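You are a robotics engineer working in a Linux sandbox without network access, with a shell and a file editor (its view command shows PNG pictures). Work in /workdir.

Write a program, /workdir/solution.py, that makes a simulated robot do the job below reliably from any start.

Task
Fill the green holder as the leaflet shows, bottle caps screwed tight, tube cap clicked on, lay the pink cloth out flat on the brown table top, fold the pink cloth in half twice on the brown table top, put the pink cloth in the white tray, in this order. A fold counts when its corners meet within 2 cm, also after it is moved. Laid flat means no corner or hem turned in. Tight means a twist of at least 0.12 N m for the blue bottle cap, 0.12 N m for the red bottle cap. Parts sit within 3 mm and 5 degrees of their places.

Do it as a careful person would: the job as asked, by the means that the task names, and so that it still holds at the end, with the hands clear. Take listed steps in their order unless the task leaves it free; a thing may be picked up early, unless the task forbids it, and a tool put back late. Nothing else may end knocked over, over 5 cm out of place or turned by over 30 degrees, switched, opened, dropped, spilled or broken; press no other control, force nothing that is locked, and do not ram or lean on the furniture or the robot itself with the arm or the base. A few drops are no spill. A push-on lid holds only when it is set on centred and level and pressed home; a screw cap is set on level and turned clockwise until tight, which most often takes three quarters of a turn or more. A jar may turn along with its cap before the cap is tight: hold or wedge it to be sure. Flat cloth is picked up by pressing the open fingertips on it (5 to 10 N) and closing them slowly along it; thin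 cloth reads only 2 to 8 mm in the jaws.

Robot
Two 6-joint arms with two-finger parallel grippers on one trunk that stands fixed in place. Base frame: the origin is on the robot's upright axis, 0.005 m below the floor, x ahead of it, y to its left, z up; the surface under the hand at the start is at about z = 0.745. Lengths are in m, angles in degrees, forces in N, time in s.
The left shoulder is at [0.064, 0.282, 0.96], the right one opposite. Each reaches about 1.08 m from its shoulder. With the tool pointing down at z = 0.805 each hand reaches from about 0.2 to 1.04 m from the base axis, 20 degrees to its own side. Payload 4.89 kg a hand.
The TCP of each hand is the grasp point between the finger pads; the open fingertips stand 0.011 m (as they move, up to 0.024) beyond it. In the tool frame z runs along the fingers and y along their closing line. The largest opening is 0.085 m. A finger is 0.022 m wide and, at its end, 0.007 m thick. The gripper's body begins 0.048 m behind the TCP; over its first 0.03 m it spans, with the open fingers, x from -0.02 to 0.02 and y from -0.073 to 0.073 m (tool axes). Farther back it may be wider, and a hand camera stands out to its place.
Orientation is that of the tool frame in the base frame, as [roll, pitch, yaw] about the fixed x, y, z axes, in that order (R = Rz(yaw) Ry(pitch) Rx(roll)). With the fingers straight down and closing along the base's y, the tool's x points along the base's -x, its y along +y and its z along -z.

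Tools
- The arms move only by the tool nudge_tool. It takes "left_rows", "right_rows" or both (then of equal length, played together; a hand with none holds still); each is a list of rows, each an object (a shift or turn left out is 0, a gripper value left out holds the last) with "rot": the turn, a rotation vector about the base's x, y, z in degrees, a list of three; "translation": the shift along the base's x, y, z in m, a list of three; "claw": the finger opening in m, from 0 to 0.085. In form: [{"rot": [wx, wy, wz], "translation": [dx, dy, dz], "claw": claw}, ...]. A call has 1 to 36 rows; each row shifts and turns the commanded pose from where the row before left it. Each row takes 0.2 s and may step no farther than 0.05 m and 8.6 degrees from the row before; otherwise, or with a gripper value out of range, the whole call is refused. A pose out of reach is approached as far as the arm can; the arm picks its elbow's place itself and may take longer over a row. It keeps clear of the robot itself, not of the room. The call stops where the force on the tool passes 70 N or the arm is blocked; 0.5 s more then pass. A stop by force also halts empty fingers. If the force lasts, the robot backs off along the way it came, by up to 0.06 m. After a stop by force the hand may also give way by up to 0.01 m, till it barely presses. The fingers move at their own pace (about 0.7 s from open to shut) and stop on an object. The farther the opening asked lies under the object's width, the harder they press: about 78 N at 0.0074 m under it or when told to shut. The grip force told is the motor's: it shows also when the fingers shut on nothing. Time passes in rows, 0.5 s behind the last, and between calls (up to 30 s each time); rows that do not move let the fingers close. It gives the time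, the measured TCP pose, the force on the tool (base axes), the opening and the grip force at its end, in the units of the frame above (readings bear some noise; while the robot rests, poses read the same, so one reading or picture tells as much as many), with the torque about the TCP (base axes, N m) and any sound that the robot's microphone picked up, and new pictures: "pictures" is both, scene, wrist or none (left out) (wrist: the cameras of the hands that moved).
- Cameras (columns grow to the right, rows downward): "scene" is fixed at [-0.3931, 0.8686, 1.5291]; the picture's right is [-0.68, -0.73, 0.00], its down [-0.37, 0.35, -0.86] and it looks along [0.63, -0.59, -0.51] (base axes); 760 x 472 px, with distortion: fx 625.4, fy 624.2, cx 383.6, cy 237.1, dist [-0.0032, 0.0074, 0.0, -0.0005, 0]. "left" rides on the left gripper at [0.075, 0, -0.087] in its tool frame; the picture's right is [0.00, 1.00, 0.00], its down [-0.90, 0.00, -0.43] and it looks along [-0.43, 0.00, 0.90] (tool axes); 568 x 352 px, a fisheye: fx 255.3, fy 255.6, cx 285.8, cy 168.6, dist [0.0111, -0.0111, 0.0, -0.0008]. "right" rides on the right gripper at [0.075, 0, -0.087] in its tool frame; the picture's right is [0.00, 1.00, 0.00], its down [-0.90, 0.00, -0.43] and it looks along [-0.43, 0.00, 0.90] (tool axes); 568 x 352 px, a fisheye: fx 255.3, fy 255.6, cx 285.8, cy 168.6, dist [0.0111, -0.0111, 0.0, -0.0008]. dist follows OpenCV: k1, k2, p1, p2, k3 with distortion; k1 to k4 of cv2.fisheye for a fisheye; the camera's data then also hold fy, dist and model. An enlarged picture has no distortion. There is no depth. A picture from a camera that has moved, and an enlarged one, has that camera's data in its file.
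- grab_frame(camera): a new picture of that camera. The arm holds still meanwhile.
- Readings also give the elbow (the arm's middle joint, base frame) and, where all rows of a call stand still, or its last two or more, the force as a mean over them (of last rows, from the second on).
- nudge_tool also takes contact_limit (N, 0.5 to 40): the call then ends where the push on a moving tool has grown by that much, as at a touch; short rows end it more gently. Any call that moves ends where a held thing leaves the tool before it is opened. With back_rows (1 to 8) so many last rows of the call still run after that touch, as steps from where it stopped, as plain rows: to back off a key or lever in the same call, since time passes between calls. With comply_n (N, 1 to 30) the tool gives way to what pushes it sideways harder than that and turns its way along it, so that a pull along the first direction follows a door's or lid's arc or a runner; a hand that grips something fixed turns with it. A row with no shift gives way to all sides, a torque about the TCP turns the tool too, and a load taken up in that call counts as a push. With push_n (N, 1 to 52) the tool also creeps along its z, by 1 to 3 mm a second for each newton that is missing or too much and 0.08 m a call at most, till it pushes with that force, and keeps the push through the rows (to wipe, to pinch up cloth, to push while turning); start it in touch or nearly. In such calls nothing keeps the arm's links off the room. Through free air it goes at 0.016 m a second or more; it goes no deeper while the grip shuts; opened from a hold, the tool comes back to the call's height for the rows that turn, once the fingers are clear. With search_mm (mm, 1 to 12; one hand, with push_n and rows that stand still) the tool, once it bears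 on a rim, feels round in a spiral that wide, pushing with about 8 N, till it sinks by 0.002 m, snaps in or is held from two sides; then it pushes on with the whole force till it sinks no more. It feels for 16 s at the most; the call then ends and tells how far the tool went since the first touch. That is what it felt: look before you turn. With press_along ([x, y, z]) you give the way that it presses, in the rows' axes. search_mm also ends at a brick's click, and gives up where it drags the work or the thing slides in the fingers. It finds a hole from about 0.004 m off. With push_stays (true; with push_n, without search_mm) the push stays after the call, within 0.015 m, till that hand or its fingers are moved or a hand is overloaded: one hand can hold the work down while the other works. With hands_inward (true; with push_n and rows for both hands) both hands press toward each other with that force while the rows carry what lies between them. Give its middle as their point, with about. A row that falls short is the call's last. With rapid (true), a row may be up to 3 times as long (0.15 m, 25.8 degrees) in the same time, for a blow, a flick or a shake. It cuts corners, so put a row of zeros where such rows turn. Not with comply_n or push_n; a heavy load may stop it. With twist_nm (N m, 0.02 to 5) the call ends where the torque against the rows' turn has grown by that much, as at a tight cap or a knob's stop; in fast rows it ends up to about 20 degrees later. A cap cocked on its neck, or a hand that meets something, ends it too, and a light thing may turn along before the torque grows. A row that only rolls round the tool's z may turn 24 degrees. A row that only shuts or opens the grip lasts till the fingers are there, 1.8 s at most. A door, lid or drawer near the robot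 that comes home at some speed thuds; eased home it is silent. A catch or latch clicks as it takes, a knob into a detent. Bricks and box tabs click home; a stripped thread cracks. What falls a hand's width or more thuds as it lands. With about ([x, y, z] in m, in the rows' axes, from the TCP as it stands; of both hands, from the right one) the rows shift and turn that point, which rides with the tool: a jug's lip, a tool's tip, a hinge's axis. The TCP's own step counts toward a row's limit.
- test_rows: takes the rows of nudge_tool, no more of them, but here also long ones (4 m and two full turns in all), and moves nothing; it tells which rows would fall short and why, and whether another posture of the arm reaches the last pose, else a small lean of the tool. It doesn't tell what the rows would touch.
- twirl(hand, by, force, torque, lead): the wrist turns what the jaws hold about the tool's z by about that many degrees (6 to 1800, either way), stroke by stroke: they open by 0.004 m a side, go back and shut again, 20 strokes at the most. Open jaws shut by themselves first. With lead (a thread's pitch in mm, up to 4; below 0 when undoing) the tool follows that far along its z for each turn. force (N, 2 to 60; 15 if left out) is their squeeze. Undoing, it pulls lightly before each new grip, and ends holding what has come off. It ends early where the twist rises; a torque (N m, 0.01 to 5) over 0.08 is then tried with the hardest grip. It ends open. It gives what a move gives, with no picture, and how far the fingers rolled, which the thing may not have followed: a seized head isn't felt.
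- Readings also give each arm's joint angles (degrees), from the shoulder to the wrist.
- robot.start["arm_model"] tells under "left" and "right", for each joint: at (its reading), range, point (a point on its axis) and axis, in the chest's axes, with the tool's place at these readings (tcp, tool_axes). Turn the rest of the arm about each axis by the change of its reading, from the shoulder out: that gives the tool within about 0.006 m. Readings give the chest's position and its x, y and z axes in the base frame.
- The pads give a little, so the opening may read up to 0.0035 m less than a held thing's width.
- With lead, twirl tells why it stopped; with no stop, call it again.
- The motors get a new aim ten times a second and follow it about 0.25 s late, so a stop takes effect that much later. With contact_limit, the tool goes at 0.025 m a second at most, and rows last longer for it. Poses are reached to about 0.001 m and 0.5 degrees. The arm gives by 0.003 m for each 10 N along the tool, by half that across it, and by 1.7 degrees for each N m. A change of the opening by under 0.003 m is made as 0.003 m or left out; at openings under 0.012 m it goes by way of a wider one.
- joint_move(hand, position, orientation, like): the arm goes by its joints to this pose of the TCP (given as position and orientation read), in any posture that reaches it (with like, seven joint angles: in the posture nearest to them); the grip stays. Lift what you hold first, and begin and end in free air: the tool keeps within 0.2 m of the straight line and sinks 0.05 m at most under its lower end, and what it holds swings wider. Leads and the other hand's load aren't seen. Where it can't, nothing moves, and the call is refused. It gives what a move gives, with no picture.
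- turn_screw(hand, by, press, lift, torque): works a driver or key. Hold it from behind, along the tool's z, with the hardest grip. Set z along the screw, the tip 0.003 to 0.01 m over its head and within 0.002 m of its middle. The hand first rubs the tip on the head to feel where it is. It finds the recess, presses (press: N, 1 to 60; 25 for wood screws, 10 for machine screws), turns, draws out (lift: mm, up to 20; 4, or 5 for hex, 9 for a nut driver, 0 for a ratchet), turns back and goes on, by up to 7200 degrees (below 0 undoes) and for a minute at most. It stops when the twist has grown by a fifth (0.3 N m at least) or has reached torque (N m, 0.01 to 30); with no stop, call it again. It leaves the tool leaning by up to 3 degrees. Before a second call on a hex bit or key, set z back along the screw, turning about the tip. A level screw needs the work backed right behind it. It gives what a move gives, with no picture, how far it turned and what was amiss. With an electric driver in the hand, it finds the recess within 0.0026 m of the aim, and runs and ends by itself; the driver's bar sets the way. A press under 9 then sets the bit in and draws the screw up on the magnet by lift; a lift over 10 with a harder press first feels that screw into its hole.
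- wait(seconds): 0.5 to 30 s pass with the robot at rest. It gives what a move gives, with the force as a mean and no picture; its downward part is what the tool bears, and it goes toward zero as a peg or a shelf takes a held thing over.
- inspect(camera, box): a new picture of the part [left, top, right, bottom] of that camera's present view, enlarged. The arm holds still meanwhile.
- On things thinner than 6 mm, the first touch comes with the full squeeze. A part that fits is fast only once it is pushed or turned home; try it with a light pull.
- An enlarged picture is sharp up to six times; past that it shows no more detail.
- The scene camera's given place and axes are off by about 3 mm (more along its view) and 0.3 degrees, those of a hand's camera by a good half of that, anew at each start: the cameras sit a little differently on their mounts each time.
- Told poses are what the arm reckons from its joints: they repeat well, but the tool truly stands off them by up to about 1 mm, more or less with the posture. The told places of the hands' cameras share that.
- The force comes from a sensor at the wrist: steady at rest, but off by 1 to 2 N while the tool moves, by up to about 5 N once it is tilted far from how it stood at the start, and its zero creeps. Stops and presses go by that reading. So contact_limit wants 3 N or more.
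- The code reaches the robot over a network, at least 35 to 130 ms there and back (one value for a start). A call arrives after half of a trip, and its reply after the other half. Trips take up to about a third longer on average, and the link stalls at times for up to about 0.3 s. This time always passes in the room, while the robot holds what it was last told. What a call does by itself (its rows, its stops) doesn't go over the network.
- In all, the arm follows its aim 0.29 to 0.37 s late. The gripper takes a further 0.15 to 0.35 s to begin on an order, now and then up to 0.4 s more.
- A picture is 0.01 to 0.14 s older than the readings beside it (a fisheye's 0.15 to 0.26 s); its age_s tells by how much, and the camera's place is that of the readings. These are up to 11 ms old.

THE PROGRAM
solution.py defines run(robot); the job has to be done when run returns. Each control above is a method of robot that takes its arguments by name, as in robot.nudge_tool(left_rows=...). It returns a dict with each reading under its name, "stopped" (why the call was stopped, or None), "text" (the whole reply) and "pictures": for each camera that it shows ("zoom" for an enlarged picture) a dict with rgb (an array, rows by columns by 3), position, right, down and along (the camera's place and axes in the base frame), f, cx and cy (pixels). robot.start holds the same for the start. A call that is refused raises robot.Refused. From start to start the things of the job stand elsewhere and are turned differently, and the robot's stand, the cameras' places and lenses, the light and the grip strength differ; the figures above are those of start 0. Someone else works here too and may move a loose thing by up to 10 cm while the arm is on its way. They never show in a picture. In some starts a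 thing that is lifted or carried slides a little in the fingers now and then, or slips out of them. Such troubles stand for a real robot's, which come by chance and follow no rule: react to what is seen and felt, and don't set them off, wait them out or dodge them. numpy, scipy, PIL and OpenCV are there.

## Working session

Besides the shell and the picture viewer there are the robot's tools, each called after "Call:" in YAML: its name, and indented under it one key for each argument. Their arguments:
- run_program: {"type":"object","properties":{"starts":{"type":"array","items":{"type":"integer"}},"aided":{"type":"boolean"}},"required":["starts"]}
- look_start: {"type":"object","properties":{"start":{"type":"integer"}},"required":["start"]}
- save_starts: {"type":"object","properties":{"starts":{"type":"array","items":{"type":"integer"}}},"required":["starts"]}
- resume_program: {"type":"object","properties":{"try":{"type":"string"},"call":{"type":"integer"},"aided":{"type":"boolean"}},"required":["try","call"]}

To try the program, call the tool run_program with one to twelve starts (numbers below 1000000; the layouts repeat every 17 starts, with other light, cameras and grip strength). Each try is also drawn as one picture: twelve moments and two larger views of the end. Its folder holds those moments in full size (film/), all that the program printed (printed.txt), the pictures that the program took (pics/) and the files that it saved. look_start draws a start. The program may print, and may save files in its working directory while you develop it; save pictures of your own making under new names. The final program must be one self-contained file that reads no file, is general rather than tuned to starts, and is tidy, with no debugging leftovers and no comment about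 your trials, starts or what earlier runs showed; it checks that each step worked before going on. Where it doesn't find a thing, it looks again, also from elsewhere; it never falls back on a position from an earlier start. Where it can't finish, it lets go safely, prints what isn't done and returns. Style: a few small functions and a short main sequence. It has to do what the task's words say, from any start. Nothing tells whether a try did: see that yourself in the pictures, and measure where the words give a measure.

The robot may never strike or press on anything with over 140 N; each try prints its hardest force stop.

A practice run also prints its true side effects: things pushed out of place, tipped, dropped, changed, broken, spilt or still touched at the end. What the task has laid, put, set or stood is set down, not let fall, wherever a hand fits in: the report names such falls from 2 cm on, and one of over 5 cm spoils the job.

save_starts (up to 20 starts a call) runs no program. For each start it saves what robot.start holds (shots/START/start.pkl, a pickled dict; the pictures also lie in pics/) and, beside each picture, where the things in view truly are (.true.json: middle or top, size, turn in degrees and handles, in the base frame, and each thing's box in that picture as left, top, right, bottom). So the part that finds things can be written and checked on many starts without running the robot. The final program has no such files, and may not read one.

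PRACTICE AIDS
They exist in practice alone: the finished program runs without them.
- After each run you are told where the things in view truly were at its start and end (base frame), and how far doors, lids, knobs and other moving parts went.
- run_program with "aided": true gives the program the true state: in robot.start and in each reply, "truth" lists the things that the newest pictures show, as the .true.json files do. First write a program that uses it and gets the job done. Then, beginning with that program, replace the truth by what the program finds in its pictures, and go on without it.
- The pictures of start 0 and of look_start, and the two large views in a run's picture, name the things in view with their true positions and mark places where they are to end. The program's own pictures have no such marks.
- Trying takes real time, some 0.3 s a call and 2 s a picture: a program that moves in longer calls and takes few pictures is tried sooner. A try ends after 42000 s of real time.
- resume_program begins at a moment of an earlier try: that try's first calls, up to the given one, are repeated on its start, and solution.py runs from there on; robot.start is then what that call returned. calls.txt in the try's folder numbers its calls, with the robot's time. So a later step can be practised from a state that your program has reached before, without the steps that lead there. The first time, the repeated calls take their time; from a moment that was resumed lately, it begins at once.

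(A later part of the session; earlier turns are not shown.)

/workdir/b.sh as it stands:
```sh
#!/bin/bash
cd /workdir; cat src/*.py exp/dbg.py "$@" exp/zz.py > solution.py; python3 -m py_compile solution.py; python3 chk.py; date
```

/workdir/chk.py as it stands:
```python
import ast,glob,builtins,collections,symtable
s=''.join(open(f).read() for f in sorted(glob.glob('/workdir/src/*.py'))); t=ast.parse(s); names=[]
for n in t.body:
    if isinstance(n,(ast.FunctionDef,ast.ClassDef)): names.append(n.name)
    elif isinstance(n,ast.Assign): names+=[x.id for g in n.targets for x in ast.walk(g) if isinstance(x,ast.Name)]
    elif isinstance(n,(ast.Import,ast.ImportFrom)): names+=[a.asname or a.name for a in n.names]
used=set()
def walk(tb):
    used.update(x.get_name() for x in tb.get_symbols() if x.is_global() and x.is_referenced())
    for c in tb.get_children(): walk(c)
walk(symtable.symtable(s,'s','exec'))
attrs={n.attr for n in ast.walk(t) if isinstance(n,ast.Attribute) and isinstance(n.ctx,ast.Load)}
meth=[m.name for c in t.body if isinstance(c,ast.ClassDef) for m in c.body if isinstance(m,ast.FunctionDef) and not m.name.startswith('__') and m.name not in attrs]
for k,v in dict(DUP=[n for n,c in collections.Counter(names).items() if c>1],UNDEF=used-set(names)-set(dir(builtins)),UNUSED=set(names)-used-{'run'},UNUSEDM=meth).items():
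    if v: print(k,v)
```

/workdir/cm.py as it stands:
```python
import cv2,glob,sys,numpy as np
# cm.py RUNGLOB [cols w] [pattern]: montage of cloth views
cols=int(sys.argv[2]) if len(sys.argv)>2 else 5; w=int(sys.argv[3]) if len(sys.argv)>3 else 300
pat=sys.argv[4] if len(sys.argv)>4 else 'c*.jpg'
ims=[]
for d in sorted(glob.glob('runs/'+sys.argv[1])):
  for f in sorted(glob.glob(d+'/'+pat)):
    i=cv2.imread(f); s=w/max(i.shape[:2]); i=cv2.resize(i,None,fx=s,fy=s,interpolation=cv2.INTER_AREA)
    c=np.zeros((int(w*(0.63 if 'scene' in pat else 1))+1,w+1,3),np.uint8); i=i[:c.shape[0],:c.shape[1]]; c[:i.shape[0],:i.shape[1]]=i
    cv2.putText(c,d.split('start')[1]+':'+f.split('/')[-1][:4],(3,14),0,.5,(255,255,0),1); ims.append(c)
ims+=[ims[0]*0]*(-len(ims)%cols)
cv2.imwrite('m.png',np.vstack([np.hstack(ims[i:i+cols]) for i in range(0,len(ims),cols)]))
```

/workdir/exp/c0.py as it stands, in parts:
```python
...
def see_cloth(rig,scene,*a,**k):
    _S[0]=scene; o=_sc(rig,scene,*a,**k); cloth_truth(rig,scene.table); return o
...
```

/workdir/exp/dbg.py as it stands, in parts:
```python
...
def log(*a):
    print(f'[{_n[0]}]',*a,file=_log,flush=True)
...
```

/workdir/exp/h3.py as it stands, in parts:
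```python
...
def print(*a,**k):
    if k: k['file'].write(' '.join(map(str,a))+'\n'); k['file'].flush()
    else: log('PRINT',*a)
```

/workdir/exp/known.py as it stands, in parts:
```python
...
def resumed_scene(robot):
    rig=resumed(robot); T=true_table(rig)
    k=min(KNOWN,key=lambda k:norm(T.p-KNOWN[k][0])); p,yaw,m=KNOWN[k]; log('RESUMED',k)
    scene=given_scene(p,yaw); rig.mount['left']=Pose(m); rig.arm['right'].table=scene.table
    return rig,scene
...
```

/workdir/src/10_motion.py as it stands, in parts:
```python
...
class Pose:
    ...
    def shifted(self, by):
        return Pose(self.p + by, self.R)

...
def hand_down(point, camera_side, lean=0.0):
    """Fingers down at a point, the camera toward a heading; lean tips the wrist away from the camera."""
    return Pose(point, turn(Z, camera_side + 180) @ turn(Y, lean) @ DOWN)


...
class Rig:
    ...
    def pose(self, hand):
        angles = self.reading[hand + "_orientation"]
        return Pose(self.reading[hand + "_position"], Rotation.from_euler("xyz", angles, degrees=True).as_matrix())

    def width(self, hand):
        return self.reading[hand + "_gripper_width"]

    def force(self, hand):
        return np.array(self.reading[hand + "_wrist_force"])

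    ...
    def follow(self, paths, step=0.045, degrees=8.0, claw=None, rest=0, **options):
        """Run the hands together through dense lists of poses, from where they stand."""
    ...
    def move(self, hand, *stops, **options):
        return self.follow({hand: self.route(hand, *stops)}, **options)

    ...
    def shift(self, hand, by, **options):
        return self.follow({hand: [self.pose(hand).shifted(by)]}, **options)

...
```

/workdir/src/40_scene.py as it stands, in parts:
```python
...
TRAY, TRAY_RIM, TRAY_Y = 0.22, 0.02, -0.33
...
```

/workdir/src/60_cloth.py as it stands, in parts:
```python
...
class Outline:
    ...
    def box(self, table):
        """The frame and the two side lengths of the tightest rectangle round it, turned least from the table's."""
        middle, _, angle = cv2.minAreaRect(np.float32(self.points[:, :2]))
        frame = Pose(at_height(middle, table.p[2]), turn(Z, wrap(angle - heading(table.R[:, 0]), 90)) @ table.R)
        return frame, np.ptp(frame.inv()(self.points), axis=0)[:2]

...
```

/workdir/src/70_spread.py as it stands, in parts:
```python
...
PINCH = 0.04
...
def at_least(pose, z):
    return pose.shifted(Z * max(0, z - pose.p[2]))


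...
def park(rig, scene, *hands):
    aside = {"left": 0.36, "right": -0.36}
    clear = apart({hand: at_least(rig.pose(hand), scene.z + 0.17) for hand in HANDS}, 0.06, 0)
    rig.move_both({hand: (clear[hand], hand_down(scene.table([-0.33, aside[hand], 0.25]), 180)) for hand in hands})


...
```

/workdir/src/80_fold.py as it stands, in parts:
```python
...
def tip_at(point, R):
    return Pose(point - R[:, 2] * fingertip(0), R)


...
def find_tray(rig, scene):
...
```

```bash
cd /workdir && cat > t_grip.py <<'E'
import re,glob,collections
rows=[];emp=collections.defaultdict(list)
for f in sorted(glob.glob('runs/0[467]*/log.txt')):
    prev=None; pw={}
    for l in open(f):
        m=re.search(r' t=([\d.]+) w=',l)
        if not m: continue
        t=float(m[1]); hs=re.findall(r' ([lr]):\[.*?F\[(.*?)\].*? w([-\d.]+) g([\d.]+)',l)
        if "'push_n': 7" in l and prev and len(hs)==1: rows.append((round(t-prev,1),float(hs[0][2]),float(hs[0][3]),float(hs[0][1].split(',')[2]),pw.get(hs[0][0]+'f')))
        for h,F,w,g in hs:
            if float(w)==0 and pw.get(h,0)>.015 and 'push_n' not in l: emp[f[5:-8]].append(round(float(g)))
            pw[h]=float(w); pw[h+'f']=float(F.split(',')[2])
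        prev=t
for k in list(emp)[-12:]: print(k,emp[k])
d=collections.defaultdict(list)
for t,w,g,F,pf in rows: d[round(t)].append(f'{w*1000:.1f}:{g:.0f}')
for k in sorted(d): print(k,len(d[k]),' '.join(d[k][:60]))
E
python3 t_grip.py
```

```text
073_start10 [44]
076_start10 [44]
077_start1 [41]
077_start102 [25]
077_start110 [58]
077_start12 [64]
077_start2 [34]
077_start3 [35]
077_start4 [40]
077_start5 [47]
078_start102 [26, 34, 35, 32, 36, 35, 36, 34, 36, 32, 34, 29, 36, 32]
078_start110 [59, 64, 64, 58, 56, 64, 64, 64, 64, 64, 63, 62, 62]
3 2 1.9:40 1.2:74
4 42 1.7:78 2.3:77 2.3:55 1.6:55 2.3:74 2.3:75 1.7:75 1.7:74 1.7:75 2.0:75 1.7:74 0.9:46 2.0:47 2.0:47 1.3:95 2.8:51 2.9:80 2.4:81 4.7:29 8.4:35 7.1:28 1.9:26 2.8:32 6.5:26 2.5:44 3.7:44 3.1:44 4.0:44 4.0:44 3.1:43 3.7:44 1.5:29 2.4:80 1.5:44 2.8:44 6.5:31 8.1:39 4.7:43 8.1:41 2.5:36 0.0:64 2.0:80
5 5 1.7:88 3.5:74 3.7:44 3.1:44 3.2:80
6 1 2.0:90
8 74 2.3:78 0.9:1 1.7:78 2.3:30 4.7:9 6.5:10 3.6:4 4.8:5 3.6:5 3.1:8 1.6:2 3.2:10 2.7:14 2.4:10 2.8:16 2.8:8 2.4:6 2.3:75 4.3:14 3.2:11 3.6:22 2.7:12 2.7:17 2.3:16 1.7:12 2.7:14 4.4:14 3.2:8 2.6:19 70.6:0 3.2:23 4.1:21 3.5:22 2.8:20 1.5:14 3.1:11 2.5:6 1.9:24 3.1:13 2.8:18 2.5:15 2.5:12 2.5:16 2.5:15 1.9:18 2.5:15 0.9:13 3.1:14 3.1:17 1.9:13 1.9:13 2.8:17 4.7:12 3.1:6 2.8:17 2.8:12 2.8:13 1.2:33 3.2:54 2.8:19
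9 18 4.1:22 2.8:14 3.5:80 8.1:8 2.9:18 8.1:21 3.7:16 2.8:20 2.8:16 3.1:19 2.5:14 2.5:4 1.9:19 3.1:16 1.9:11 2.0:62 2.0:80 2.4:49
10 2 4.0:28 4.7:10
12 3 2.3:78 3.2:19 2.3:20
13 13 2.3:17 1.7:78 2.3:9 2.3:30 2.7:13 3.5:23 2.0:43 2.7:15 2.7:18 2.4:14 2.7:17 2.4:43 0.0:1
14 6 7.2:12 2.4:48 2.4:57 2.4:55 2.4:49 2.0:80
15 1 3.2:25
17 1 2.6:23
18 1 2.4:13
22 3 2.4:26 2.4:12 2.4:14
```

```bash
cd /workdir && cat > exp/i5.py <<'E'
def run(robot):
    rig,scene=resumed_scene(robot); scene.tray=find_tray(rig,scene); h='right'
    hold = tip_at(np.array([0.003 - TRAY / 2, 0, 0.008]), hand_down(Y, -90).R)
    rig.move(h,(scene.tray @ hold).shifted(Z * 0.05), claw=0.03)
    def do(seq):
        t=rig.reading['time']; rig.rows({h:[{} if c is None else {'claw':c} for c in seq]}); return f"{rig.width(h)*1000:.1f}:{rig.reading[h+'_grip_force']:.0f}({rig.reading['time']-t:.1f}s)"
    N=None
    for where in ('air','rim'):
        for seq in ([0],[.02,.01,0,N,N,N],[.02,.013,0,N,N,N]):
            out=[]
            for k in range(2 if where=='air' else 5):
                do([.03]); out.append(do(seq)+'>'+do([0]))
            log('TEST',where,seq,*out)
        rig.move(h, scene.tray @ hold, step=0.006, contact_limit=6) if where=='air' and do([.03]) else 0
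    do([.03])
E
./b.sh exp/k0.py exp/c0.py exp/h1.py exp/res.py exp/known.py exp/i5.py
```

```text
UNDEF {'self', 'view', 'x', 'y'}
UNUSEDM ['force']
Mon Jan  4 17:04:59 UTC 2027
```

Call:
resume_program:
  try: "runs/070_start10"
  call: 266
  aided: true

```text
start 10: the program ran to its end; ended at 789 s after 70 calls; force stops 0; side effects: none; picture: runs/079_start10/film.png
truly, at the start (base frame, m): cleaner dropper bottle middle [0.646, 0.278, 0.777], turned -122.0 degrees; anti-static dropper bottle middle [0.571, 0.332, 0.777], turned -171.0 degrees; yellow dusting brush middle [0.522, 0.293, 0.744], turned 90.0 degrees; purple swab tube middle [0.527, 0.206, 0.773], turned 81.0 degrees; orange dust blower middle [0.648, -0.017, 0.783], turned -34.0 degrees; teal polishing block middle [0.588, 0.444, 0.763], turned 143.0 degrees; blue bottle cap middle [0.576, 0.174, 0.748], turned -175.0 degrees; red bottle cap middle [0.555, 0.037, 0.748], turned -148.0 degrees; white tube cap middle [0.656, 0.124, 0.745], turned 1.0 degrees; pink cloth middle [0.658, -0.137, 0.753], its own corners [[0.667, -0.08, 0.738], [0.727, -0.158, 0.738], [0.715, -0.253, 0.738], [0.602, -0.123, 0.742]], 29% lying open; brown table top top [0.774, -0.081, 0.737], turned -93.0 degrees; tray top [0.607, -0.403, 0.741], turned -93.0 degrees; white tray middle [0.607, -0.403, 0.747], turned -93.0 degrees; wiping kit leaflet middle [0.914, 0.103, 0.869], turned -92.0 degrees
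truly, at the end (base frame, m): cleaner dropper bottle middle [0.734, 0.335, 0.781], turned -91.0 degrees; anti-static dropper bottle middle [0.732, 0.289, 0.781], turned -92.0 degrees; yellow dusting brush middle [0.73, 0.255, 0.798], turned 103.0 degrees; purple swab tube middle [0.729, 0.225, 0.777], turned 21.0 degrees; orange dust blower middle [0.727, 0.183, 0.787], turned -68.0 degrees; teal polishing block middle [0.724, 0.136, 0.767], turned 87.0 degrees; blue bottle cap middle [0.734, 0.335, 0.815], turned -70.0 degrees; red bottle cap middle [0.732, 0.289, 0.815], turned -32.0 degrees; white tube cap middle [0.729, 0.225, 0.811], turned -61.0 degrees; pink cloth middle [0.518, -0.038, 0.741], its own corners [[0.586, 0.027, 0.748], [0.588, 0.029, 0.745], [0.592, 0.029, 0.744], [0.594, 0.029, 0.743]], 26% lying open; brown table top top [0.774, -0.081, 0.737], turned -93.0 degrees; tray top [0.611, -0.403, 0.741], turned -93.0 degrees; white tray middle [0.611, -0.403, 0.747], turned -93.0 degrees; wiping kit leaflet middle [0.914, 0.103, 0.869], turned -92.0 degrees
```

```bash
cd /workdir && sed -i "s/-set(dir(builtins))/-set(dir(builtins))-{'self','view','x','y'}/" chk.py; grep -E "TEST|CRASH" runs/079_start10/log.txt
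```

```text
[9] TEST air [0] 0.0:44(1.5s)>0.0:44(0.9s) 0.0:44(1.5s)>0.0:44(0.9s)
[15] TEST air [0.02, 0.01, 0, None, None, None] 0.0:44(2.7s)>0.0:45(1.0s) 0.0:44(2.7s)>0.0:44(0.9s)
[21] TEST air [0.02, 0.013, 0, None, None, None] 0.0:44(2.7s)>0.0:44(0.9s) 0.0:43(2.7s)>0.0:43(0.9s)
[38] TEST rim [0] 2.7:50(1.6s)>2.7:50(0.9s) 2.7:50(1.6s)>2.7:50(0.9s) 2.7:50(1.6s)>2.7:50(0.9s) 2.7:50(1.6s)>2.7:50(1.0s) 2.7:50(1.7s)>2.7:50(0.9s)
[53] TEST rim [0.02, 0.01, 0, None, None, None] 2.7:50(2.7s)>2.7:50(0.9s) 2.7:50(2.7s)>2.7:50(0.9s) 2.7:50(2.9s)>2.7:51(0.9s) 2.7:50(2.9s)>2.7:50(0.9s) 2.7:50(2.7s)>2.7:50(0.9s)
[68] TEST rim [0.02, 0.013, 0, None, None, None] 2.7:51(2.9s)>2.7:50(0.9s) 2.7:50(2.9s)>2.7:50(0.9s) 2.7:51(2.9s)>2.7:50(0.9s) 2.7:50(2.9s)>2.7:50(0.9s) 2.7:50(2.5s)>2.7:50(1.0s)
```

```bash
cd /workdir && cat > exp/i5.py <<'E'
def run(robot):
    rig,scene=resumed_scene(robot); h='right'; o=see_cloth(rig,scene); park(rig,scene,'left'); F=o.box(scene.table)[0]
    def do(seq,**k):
        t=rig.reading['time']; rig.rows({h:[{} if c is None else {'claw':c} for c in seq]},**k); return f"{rig.width(h)*1000:.1f}:{rig.reading[h+'_grip_force']:.0f}({rig.reading['time']-t:.1f}s,F{rig.force(h)[2]:.0f})"
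    N=None; spots=iter([F([x,y,0]) for x in (-.1,-.035,.035,.1) for y in (-.1,-.035,.035,.1)])
    for v in (1,2,3,4):
        for k in range(4):
            p=next(spots); pose=tip_at(p,hand_down(p,180).R)
            rig.move(h,at_least(rig.pose(h),scene.z+.06),pose.shifted(Z*.03),claw=PINCH)
            rig.follow({h:[pose.shifted(Z*.001)]},step=.005,contact_limit=8)
            if v==1: r=[do([N]*3+[.03,.02,.01,0]+[N]*3,push_n=7),do([0]),do([.0035,0])]
            if v==2: r=[do([N]*3+[0]+[N]*3,push_n=7)]
            if v==3: r=[do([N]*3,push_n=5),do([.03,.02,.01,0])]
            if v==4: r=[do([N]*3+[.03,.02,.012],push_n=7),do([0])]
            rig.shift(h,Z*.015,step=.01); r.append(do([N])); log('TEST',v,*r)
            rig.shift(h,-Z*.012,step=.01); do([.015,.03,.045])
E
./b.sh exp/k0.py exp/c0.py exp/h1.py exp/res.py exp/known.py exp/i5.py
```

```text
UNUSEDM ['force']
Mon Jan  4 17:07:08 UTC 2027
```

Call:
resume_program:
  try: "runs/047_start10"
  call: 224
  aided: true

```text
start 10: the program ran to its end; ended at 872 s after 132 calls; force stops 0; side effects: wk cloth is still touched; picture: runs/080_start10/film.png
truly, at the start (base frame, m): cleaner dropper bottle middle [0.646, 0.278, 0.777], turned -122.0 degrees; anti-static dropper bottle middle [0.571, 0.332, 0.777], turned -171.0 degrees; yellow dusting brush middle [0.522, 0.293, 0.744], turned 90.0 degrees; purple swab tube middle [0.527, 0.206, 0.773], turned 81.0 degrees; orange dust blower middle [0.648, -0.017, 0.783], turned -34.0 degrees; teal polishing block middle [0.588, 0.444, 0.763], turned 143.0 degrees; blue bottle cap middle [0.576, 0.174, 0.748], turned -175.0 degrees; red bottle cap middle [0.555, 0.037, 0.748], turned -148.0 degrees; white tube cap middle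 [0.656, 0.124, 0.745], turned 1.0 degrees; pink cloth middle [0.658, -0.137, 0.753], its own corners [[0.667, -0.08, 0.738], [0.727, -0.158, 0.738], [0.715, -0.253, 0.738], [0.602, -0.123, 0.742]], 29% lying open; brown table top top [0.774, -0.081, 0.737], turned -93.0 degrees; tray top [0.607, -0.403, 0.741], turned -93.0 degrees; white tray middle [0.607, -0.403, 0.747], turned -93.0 degrees; wiping kit leaflet middle [0.914, 0.103, 0.869], turned -92.0 degrees
truly, at the end (base frame, m): cleaner dropper bottle middle [0.734, 0.335, 0.781], turned -91.0 degrees; anti-static dropper bottle middle [0.732, 0.289, 0.781], turned -92.0 degrees; yellow dusting brush middle [0.73, 0.255, 0.798], turned 103.0 degrees; purple swab tube middle [0.729, 0.225, 0.777], turned 21.0 degrees; orange dust blower middle [0.727, 0.183, 0.787], turned -68.0 degrees; teal polishing block middle [0.724, 0.136, 0.767], turned 87.0 degrees; blue bottle cap middle [0.734, 0.335, 0.815], turned -70.0 degrees; red bottle cap middle [0.732, 0.289, 0.815], turned -32.0 degrees; white tube cap middle [0.729, 0.225, 0.811], turned -61.0 degrees; pink cloth middle [0.599, -0.082, 0.74], its own corners [[0.458, 0.059, 0.74], [0.728, 0.034, 0.75], [0.744, -0.22, 0.739], [0.451, -0.208, 0.738]], 85% lying open; brown table top top [0.774, -0.081, 0.737], turned -93.0 degrees; tray top [0.607, -0.403, 0.741], turned -93.0 degrees; wiping kit leaflet middle [0.914, 0.103, 0.869], turned -92.0 degrees; white tray middle [0.607, -0.403, 0.747], turned -93.0 degrees
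```

```bash
cd /workdir; grep -E "TEST|CRASH" runs/080_start10/log.txt
```

```text
[10] TEST 1 2.0:54(4.3s,F2) 2.0:55(0.9s,F2) 2.0:21(6.3s,F3) 2.0:22(1.0s,F-0)
[19] TEST 1 2.0:31(4.0s,F3) 2.0:30(0.9s,F13) 2.0:54(2.0s,F0) 2.0:55(0.9s,F0)
[28] TEST 1 2.3:8(17.5s,F7) 2.3:7(0.9s,F7) 2.0:55(2.0s,F1) 2.0:55(0.9s,F0)
[37] TEST 1 2.3:25(8.5s,F7) 2.3:24(0.9s,F7) 2.0:55(2.2s,F1) 2.0:54(1.0s,F-0)
[44] TEST 2 2.0:18(7.0s,F7) 2.0:18(0.9s,F-0)
[51] TEST 2 2.3:10(6.9s,F7) 2.3:9(1.0s,F-0)
[58] TEST 2 2.3:7(6.9s,F7) 2.3:8(1.0s,F0)
[65] TEST 2 2.0:54(3.0s,F8) 2.0:55(0.9s,F-0)
[73] TEST 3 40.2:0(1.3s,F5) 2.0:32(2.7s,F10) 2.0:32(0.9s,F-0)
[81] TEST 3 40.2:1(1.4s,F6) 2.3:55(3.2s,F12) 2.0:54(0.9s,F-1)
[89] TEST 3 40.2:1(1.3s,F7) 2.0:28(7.4s,F11) 2.0:28(0.9s,F-0)
[97] TEST 3 40.2:1(1.3s,F6) 2.3:15(7.4s,F10) 2.3:14(0.9s,F-0)
[105] TEST 4 11.7:1(2.9s,F7) 2.0:54(1.6s,F6) 2.0:55(0.9s,F-0)
[113] TEST 4 11.3:0(2.9s,F8) 2.3:13(5.7s,F8) 2.3:14(0.9s,F-0)
[121] TEST 4 12.1:0(3.8s,F8) 2.0:54(1.7s,F8) 2.0:54(1.0s,F-0)
[129] TEST 4 11.3:1(2.8s,F6) 3.1:12(5.7s,F6) 3.1:13(1.0s,F-1)
```

```bash
cd /workdir; python3 cm.py '078_start110' 8 230; python3 cs.py '047*' | cut -c1-260; grep -E "NOGO|PRINT|OUTLINE v (3[4-9]|4[0-4])" runs/078_start110/log.txt | cut -c1-200
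```

```text
047_start0 [0.7627 KIT@169 0.32e0 SHAKE 0.36e0 0.45e0 !was not caught 0.38e0 SHAKE 0.36e0 0.43e1 0.76e2 EDGE !was not caught 0.69e0 SHAKE 0.49e0 0.52e1 0.87e4 0.91e4 0.93e4 CRASH
[23] PRINT Trying again: the hand was stopped on its way: stopped in row 18 (left hand): the held thing left the tool; the commanded pose is now the measured one
[80] PRINT Trying again: the red cap is no longer where it was
[187] OUTLINE v 36 area 0.313 edges [] [([0.013, -0.161], 88, 1.8, [86, 115]), ([-0.108, 0.035], 109, 3.4, [98, 71]), ([-0.192, -0.072], 111, 2.6, [158, 36]), ([-0.019, -0.026], 112, 2.6, [26, 26]), (
[198] OUTLINE v 37 area 0.403 edges [] [([-0.134, -0.331], 94, 0.3, [201, 95]), ([-0.081, -0.047], 92, 3.1, [30, 100]), ([-0.126, -0.046], 90, 1.1, [23, 21]), ([-0.273, -0.159], 111, 3.5, [145, 78]), 
[198] PRINT Trying again: the hands cannot get at the cloth
[206] OUTLINE v 38 area 0.284 edges [] [([-0.081, 0.044], 101, 0.4, [93, 33]), ([-0.275, -0.014], 104, 2.1, [32, 146]), ([-0.253, -0.067], 109, 2.7, [45, 33]), ([-0.146, -0.122], 43, 8.6, [59, 55]), (
[217] OUTLINE v 39 area 0.327 edges [] [([-0.121, -0.339], 76, 0.9, [212, 130]), ([-0.131, -0.129], 81, 1.8, [36, 215]), ([-0.241, -0.288], 131, 0.3, [128, 157]), ([-0.218, -0.117], 130, 1.1, [103, 42
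[237] OUTLINE v 40 area 0.54 edges [] [([-0.034, -0.233], 80, 1.0, [320, 21]), ([-0.076, -0.282], 61, 8.5, [21, 280]), ([-0.026, 0.146], 33, 3.4, [267, 320]), ([-0.053, -0.256], 154, 2.0, [31, 26])]
[237] PRINT Trying again: the next corner of the cloth does not show
[245] OUTLINE v 41 area 0.281 edges [] [([-0.108, -0.071], 99, 2.2, [29, 56]), ([-0.188, 0.148], 113, 2.5, [76, 28]), ([-0.208, -0.098], 129, 0.4, [41, 147]), ([-0.123, 0.103], 48, 4.1, [61, 33]), ([-
[256] OUTLINE v 42 area 0.304 edges [] [([-0.126, -0.335], 88, 1.2, [213, 135]), ([-0.272, -0.185], 104, 2.1, [101, 164]), ([-0.251, -0.282], 126, 0.4, [133, 95])]
[256] NOGO hand gap
[256] NOGO hand gap
[256] PRINT Trying again: the hands cannot get at the cloth
[264] OUTLINE v 43 area 0.314 edges [] [([-0.144, -0.074], 75, 3.3, [21, 27]), ([-0.278, -0.075], 104, 1.6, [61, 21]), ([-0.183, 0.128], 119, 1.3, [59, 62]), ([-0.293, -0.038], 114, 1.6, [21, 142]), (
[275] OUTLINE v 44 area 0.202 edges [] [([-0.112, -0.341], 95, 0.3, [22, 81]), ([-0.099, -0.153], 93, 4.8, [36, 73]), ([-0.224, -0.223], 101, 2.2, [29, 41]), ([-0.184, -0.311], 130, 0.6, [78, 52]), ([
[275] PRINT Trying again: the hands cannot get at the clothTraceback (most recent call last):
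  File "/workdir/cs.py", line 24, in <module>
    if ' STEP' in l: out.append('box'+re.sub(r'\s+',' ',l.split(' 0 ',1)[1].strip()))
                                                        ~~~~~~~~~~~~~~~~^^^
IndexError: list index out of range
```

View /workdir/m.png

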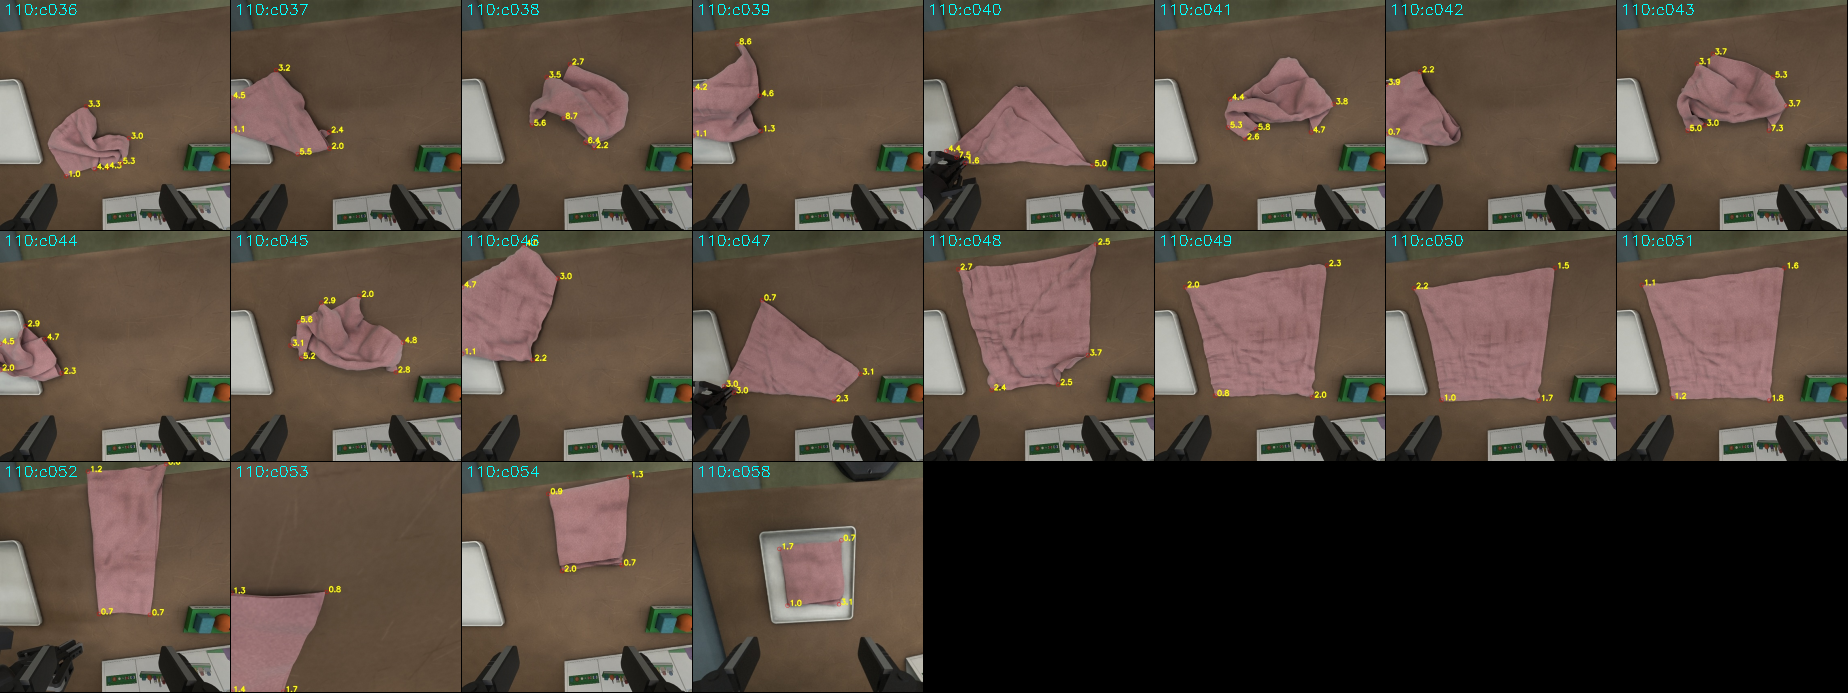

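```bash
cd /workdir && cat > sh.py <<'E'
import re,glob,sys,numpy as np
d=np.linalg.norm
for f in sorted(sum((glob.glob('runs/'+g+'/log.txt') for g in sys.argv[1:]),[])):
    parts=open(f).read().split('>> shake_out')[1:]
    for n,s in enumerate(parts[:int(__import__('os').environ.get('N',3))]):
        O=re.findall(r'OUTLINE v (\d+) area ([\d.]+) edges \[.*?\] (\[.*\])\n\[\d+\] CLOTH +(\[\[.*\]\])',s)[:3]
        if not O: continue
        pr=re.search(r'PRINT Trying again: (.*)',s.split('>> lay_by')[0].split('>> stretch')[0])
        C=np.array(eval(O[0][3]))[:,:2]; h=np.array([-.18,-.35]); cs=np.array([c[0] for c in eval(O[0][2])]); tip=cs[d(cs-h,axis=1).argmax()]
        k=d(C-h,axis=1).argmin(); out=f"{f[5:-8]:13} #{n} v{O[0][0]} held {d(C[k]-h):.2f} L {d(tip-h):.2f} tip {tip[0]:.2f} err {d(C[(k+2)%4]-tip):.3f} taut {' '.join(re.findall(r'TAUT (....)',s)[:2 if not pr else 1])}"
        out+=' w '+' '.join(f'{1000*float(x):.1f}' for x in re.findall(r"PINCH \[\('\w+', ([\d.]+)",s)[:3])
        print(out,'->',pr[1][-18:] if pr else O[-1][1])
E
python3 sh.py '047*' '063*' '078*'
```

```text
047_start0    #0 v32 held 0.03 L 0.32 tip -0.13 err 0.035 taut 0.28 w 2.3 2.3 0.3 -> oth was not caught
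047_start0    #1 v35 held 0.03 L 0.39 tip -0.30 err 0.001 taut 0.34 0.23 w 2.3 1.7 2.3 -> 0.762
047_start0    #2 v39 held 0.02 L 0.37 tip -0.24 err 0.004 taut 0.35 0.23 w 1.7 1.7 2.3 -> 0.87
047_start10   #0 v32 held 0.03 L 0.35 tip -0.09 err 0.047 taut 0.3  0.23 w 2.3 2.7 1.6 -> 0.82
047_start11   #0 v32 held 0.01 L 0.27 tip -0.26 err 0.015 taut 0.22 0.27 w 5.5 2.4 2.9 -> 0.311
047_start11   #1 v38 held 0.02 L 0.34 tip -0.28 err 0.017 taut 0.31 0.23 w 1.9 2.4 3.1 -> 0.803
047_start13   #0 v36 held 0.02 L 0.36 tip -0.27 err 0.009 taut 0.35 w 2.8 3.2 0.0 -> oth was not caught
047_start14   #0 v34 held 0.02 L 0.36 tip -0.17 err 0.002 taut 0.36 0.23 w 3.2 2.7 2.4 -> 0.713
047_start15   #0 v35 held 0.02 L 0.34 tip -0.13 err 0.002 taut 0.30 0.24 w 2.8 2.8 2.4 -> 0.694
047_start16   #0 v27 held 0.03 L 0.32 tip -0.20 err 0.044 taut 0.28 0.27 w 2.3 2.3 2.3 -> 0.615
047_start16   #1 v30 held 0.02 L 0.36 tip -0.30 err 0.004 taut 0.34 0.23 w 1.7 1.7 2.3 -> 0.683
047_start16   #2 v34 held 0.03 L 0.31 tip -0.27 err 0.015 taut 0.26 0.23 w 1.7 2.0 4.3 -> 0.439
047_start6    #0 v32 held 0.03 L 0.29 tip -0.17 err 0.023 taut 0.28 0.25 w 1.7 2.1 4.0 -> 0.373
047_start6    #1 v37 held 0.03 L 0.29 tip -0.18 err 0.003 taut 0.27 0.25 w 3.6 2.7 2.7 -> 0.625
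047_start6    #2 v41 held 0.02 L 0.33 tip -0.26 err 0.024 taut 0.31 0.23 w 2.3 1.7 2.7 -> 0.863
047_start7    #0 v37 held 0.03 L 0.34 tip -0.14 err 0.047 taut 0.29 w 2.7 4.1 0.9 -> th has slipped out
047_start7    #1 v40 held 0.02 L 0.37 tip -0.20 err 0.001 taut 0.36 0.23 w 2.0 2.0 3.2 -> 0.702
047_start9    #0 v32 held 0.03 L 0.37 tip -0.15 err 0.001 taut 0.37 0.24 w 2.6 2.6 1.3 -> 0.922
063_start102  #0 v31 held 0.03 L 0.32 tip -0.15 err 0.042 taut 0.29 w 2.8 3.1 1.5 -> th has slipped out
063_start102  #1 v34 held 0.06 L 0.17 tip -0.21 err 0.006 taut  w 4.0 -> t get at the cloth
063_start102  #2 v36 held 0.03 L 0.33 tip -0.18 err 0.003 taut 0.33 w 3.7 2.8 2.5 -> loth does not show
063_start110  #0 v31 held 0.03 L 0.32 tip -0.08 err 0.040 taut  w 2.4 -> t get at the cloth
063_start110  #1 v33 held 0.31 L 0.40 tip -0.12 err 0.146 taut  w 1.2 -> th has slipped out
063_start110  #2 v34 held 0.03 L 0.27 tip -0.14 err 0.002 taut 0.28 0.22 w 2.0 2.0 2.4 -> 0.823
078_start102  #0 v34 held 0.03 L 0.30 tip -0.15 err 0.029 taut 0.23 w 2.8 1.5 1.5 -> th has slipped out
078_start102  #1 v37 held 0.03 L 0.34 tip -0.23 err 0.004 taut 0.35 w 2.8 2.8 1.5 -> th has slipped out
078_start102  #2 v40 held 0.10 L 0.17 tip -0.20 err 0.091 taut  w 4.3 -> t get at the cloth
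078_start110  #0 v37 held 0.03 L 0.32 tip -0.08 err 0.050 taut  w 2.4 -> t get at the cloth
078_start110  #1 v39 held 0.01 L 0.25 tip -0.32 err 0.003 taut 0.27 w 2.0 2.0 -> loth does not show
078_start110  #2 v42 held 0.03 L 0.19 tip -0.27 err 0.105 taut  w 2.7 -> t get at the cloth
```

```bash
cd /workdir && wc -l src/*.py && cat src/10_motion.py
```

```text
  236 src/10_motion.py
   99 src/20_vision.py
  144 src/30_fit.py
  256 src/40_scene.py
  423 src/50_kit.py
   97 src/60_cloth.py
  255 src/70_spread.py
  169 src/80_fold.py
   16 src/90_run.py
 1695 total
"""Fill the wiping-kit holder, then spread the pink cloth, fold it twice and lay it in the tray."""
import contextlib
import functools
import itertools
from dataclasses import dataclass

import cv2
import numpy as np
from scipy import ndimage
from scipy.optimize import least_squares, minimize
from scipy.spatial import ConvexHull, KDTree
from scipy.spatial.transform import Rotation

HANDS = ("left", "right")
X, Y, Z = np.eye(3)
DOWN = np.diag([-1.0, 1.0, -1.0])
OPEN = 0.085


class Trouble(Exception):
    """A step did not work out."""


# ---------------------------------------------------------------- geometry

def unit(v):
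    v = np.asarray(v, float)
    return v / np.maximum(np.linalg.norm(v, axis=-1, keepdims=True), 1e-12)


def norm(v):
    return np.linalg.norm(v, axis=-1)


def turn(axis, degrees):
    return Rotation.from_rotvec(unit(axis) * np.radians(degrees)).as_matrix()


def rotvec(matrix):
    return Rotation.from_matrix(matrix).as_rotvec(degrees=True)


def heading(v):
    return np.degrees(np.arctan2(v[1], v[0]))


def level(degrees):
    return np.array([np.cos(np.radians(degrees)), np.sin(np.radians(degrees)), 0.0])


def wrap(degrees, period=360):
    return (degrees + period / 2) % period - period / 2


def at_height(point, z):
    return np.array([point[0], point[1], z])


class Pose:
    """A rigid frame: position p and rotation matrix R."""

    def __init__(self, p=(0, 0, 0), R=None):
        self.p = np.array(p, float)
        self.R = np.eye(3) if R is None else np.array(R, float)

    def __matmul__(self, other):
        return Pose(self(other.p), self.R @ other.R)

    def __call__(self, points):
        return np.asarray(points, float) @ self.R.T + self.p

    def inv(self):
        return Pose(-self.p @ self.R, self.R.T)

    def shifted(self, by):
        return Pose(self.p + by, self.R)

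    def varied(self, step):
        """Shifted by step[:3] and turned about its origin by the rotation vector step[3:]."""
        return Pose(self.p + step[:3], Rotation.from_rotvec(step[3:]).as_matrix() @ self.R)

    def toward(self, other, share):
        spin = Rotation.from_matrix(other.R @ self.R.T).as_rotvec()
        return self.varied(np.r_[other.p - self.p, spin] * share)


def hand_down(point, camera_side, lean=0.0):
    """Fingers down at a point, the camera toward a heading; lean tips the wrist away from the camera."""
    return Pose(point, turn(Z, camera_side + 180) @ turn(Y, lean) @ DOWN)


# ---------------------------------------------------------------- arms

class Arm:
    """Closed-form reach and wrist roll of one arm, with the elbow up."""

    def __init__(self, model, chest):
        points, axes = np.array(model["point"]) + chest, np.array(model["axis"])
        gap = lambda a, b, axis: norm(np.cross(b - a, unit(axis)))
        self.base = at_height(points[0], points[1][2])
        self.longest = gap(points[1], points[3], axes[1]) + gap(points[3], points[4], axes[1])
        self.offset = (points[5] - self.base) @ unit(axes[1])
        self.wrist = gap(points[5], points[6], axes[6])
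        self.flange = gap(points[5], model["tcp"] + chest, axes[5])
        self.table = None

    def wrist_links(self, p, along):
        """The axis of the middle wrist joint, and the three wrist joints' places up to the forearm's end."""
        centre = p - self.flange * along
        out = centre - self.base
        across = level(heading(out) + 90 - np.degrees(np.arcsin(np.clip(self.offset / norm(out[:2]), -1, 1))))
        axis = np.cross(along, across)
        return axis, centre - np.cumsum([0 * Z, self.wrist * unit(axis), self.offset * across], axis=0)

    def wrist_points(self, pose):
        """Points all round the wrist's housings."""
        joints = self.wrist_links(pose.p, pose.R[:, 2])[1]
        line = np.linspace(joints[:-1], joints[1:], 5).reshape(-1, 1, 3)
        return (line + 0.062 * unit(list(itertools.product((-1, 0, 1), repeat=3)))).reshape(-1, 3)

    def roll(self, pose):
        back = -self.wrist_links(pose.p, pose.R[:, 2])[0]
        return np.degrees(np.arctan2(np.cross(back, pose.R[:, 0]) @ pose.R[:, 2], back @ pose.R[:, 0]))

    def reaches(self, pose):
        """Whether the pose is in reach, with the wrist short of the wall at the table's right end."""
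        axis, joints = self.wrist_links(pose.p, pose.R[:, 2])
        if self.table and self.table.inv()(joints)[:, 1].min() < -0.515:
            return False
        return 0.2 < norm(joints[2] - self.base) < self.longest - 0.006 and norm(axis) > 0.35 and abs(self.roll(pose)) < 171

    def within_reach(self, pose):
        """The pose, drawn toward the arm's base if it lies too far out."""
        for _ in range(3):
            excess = norm(self.wrist_links(pose.p, pose.R[:, 2])[1][2] - self.base) - self.longest + 0.004
            if excess > 0:
                pose = pose.shifted(unit(at_height(self.base - pose.p, 0)) * excess)
        return pose

    def between(self, start, end, share):
        """A pose on the way from start to end that keeps the wrist roll inside its range."""
        p = start.p + (end.p - start.p) * share
        along = unit(start.R[:, 2] * (1 - share) + end.R[:, 2] * share)
        roll = self.roll(start) * (1 - share) + self.roll(end) * share
        x = turn(along, roll) @ -unit(self.wrist_links(p, along)[0])
        return Pose(p, np.c_[x, np.cross(along, x), along])


def resample(paths, step, degrees):
    """Spread rows evenly over dense paths (one per hand), so that no row is longer than asked."""
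    lengths = [[max(norm(b.p - a.p) / step, norm(rotvec(b.R @ a.R.T)) / degrees)
                for a, b in zip(path, path[1:])] for path in paths.values()]
    run = np.r_[0, np.cumsum(np.max(lengths, axis=0) + 1e-9)]
    marks = np.interp(np.linspace(0, run[-1], int(np.ceil(run[-1])) + 1), run, np.arange(len(run)))
    index = np.minimum(marks.astype(int), len(run) - 2)
    return {hand: [path[i].toward(path[i + 1], mark - i) for i, mark in zip(index, marks)]
            for hand, path in paths.items()}


def rows_along(path):
    return [{"translation": (b.p - a.p).tolist(), "rot": rotvec(b.R @ a.R.T).tolist()} for a, b in zip(path, path[1:])]


class Rig:
    """The robot with its latest readings, and moves given as poses."""

    def __init__(self, robot):
        self.robot = robot
        self.reading = dict(robot.start)
        chest = np.array(robot.start["chest position"])
        self.arm = {hand: Arm(robot.start["arm_model"][hand], chest) for hand in HANDS}
        self.mount, self.browns, self.heard = {hand: Pose() for hand in HANDS}, {}, ""

    def call(self, control, **arguments):
        reply = getattr(self.robot, control)(**arguments)
        self.reading.update(reply)
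        self.heard += str(reply.get("heard", ""))
        return reply

    def pose(self, hand):
        angles = self.reading[hand + "_orientation"]
        return Pose(self.reading[hand + "_position"], Rotation.from_euler("xyz", angles, degrees=True).as_matrix())

    def width(self, hand):
        return self.reading[hand + "_gripper_width"]

    def force(self, hand):
        return np.array(self.reading[hand + "_wrist_force"])

    def rows(self, rows, **options):
        """Play rows for one or both hands; tells why they were stopped, or None."""
        for first in range(0, max(map(len, rows.values())), 36):
            part = {hand + "_rows": each[first:first + 36] for hand, each in rows.items()}
            reply = self.call("nudge_tool", **part, **options)
            if reply["stopped"] or "out of reach" in reply["text"]:
                return reply["stopped"] or "out of reach"
        return None

    def follow(self, paths, step=0.045, degrees=8.0, claw=None, rest=0, **options):
        """Run the hands together through dense lists of poses, from where they stand."""
        paths = resample({hand: [self.pose(hand)] + list(path) for hand, path in paths.items()}, step, degrees)
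        rows = {hand: rows_along([start, *map(self.arm[hand].within_reach, way)]) + [{}] * rest
                for hand, (start, *way) in paths.items()}
        if claw is not None:
            for each in rows.values():
                each[0]["claw"] = float(min(claw, OPEN))
        return self.rows(rows, **options)

    def route(self, hand, *stops):
        legs = zip((self.pose(hand),) + stops, stops)
        return [self.arm[hand].between(a, b, share) for a, b in legs for share in np.linspace(0, 1, 13)[1:]]

    def move(self, hand, *stops, **options):
        return self.follow({hand: self.route(hand, *stops)}, **options)

    def move_both(self, stops, **options):
        return self.follow({hand: self.route(hand, *each) for hand, each in stops.items()}, **options)

    def shift(self, hand, by, **options):
        return self.follow({hand: [self.pose(hand).shifted(by)]}, **options)

    def can_move(self, stops):
        """Whether the arms would get through the poses, with arms and hands clear of each other."""
        routes = {hand: self.route(hand, *each) for hand, each in stops.items()}
        pairs = zip(*(routes.get(hand, itertools.repeat(self.pose(hand))) for hand in HANDS))
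        if min(hand_gap(left.inv() @ right) for left, right in pairs) < 0.006:
            return False
        skip = 4 if max(map(len, stops.values())) <= 12 else 6
        rows = {hand + "_rows": rows_along(([self.pose(hand)] + route)[::skip]) for hand, route in routes.items()}
        try:
            return "fall short" not in self.robot.test_rows(**rows)["text"]
        except self.robot.Refused:
            return False

    def grip(self, hands, width, **options):
        return self.rows({hand: [{"claw": float(np.clip(width, 0, OPEN))}] for hand in hands}, **options)
```

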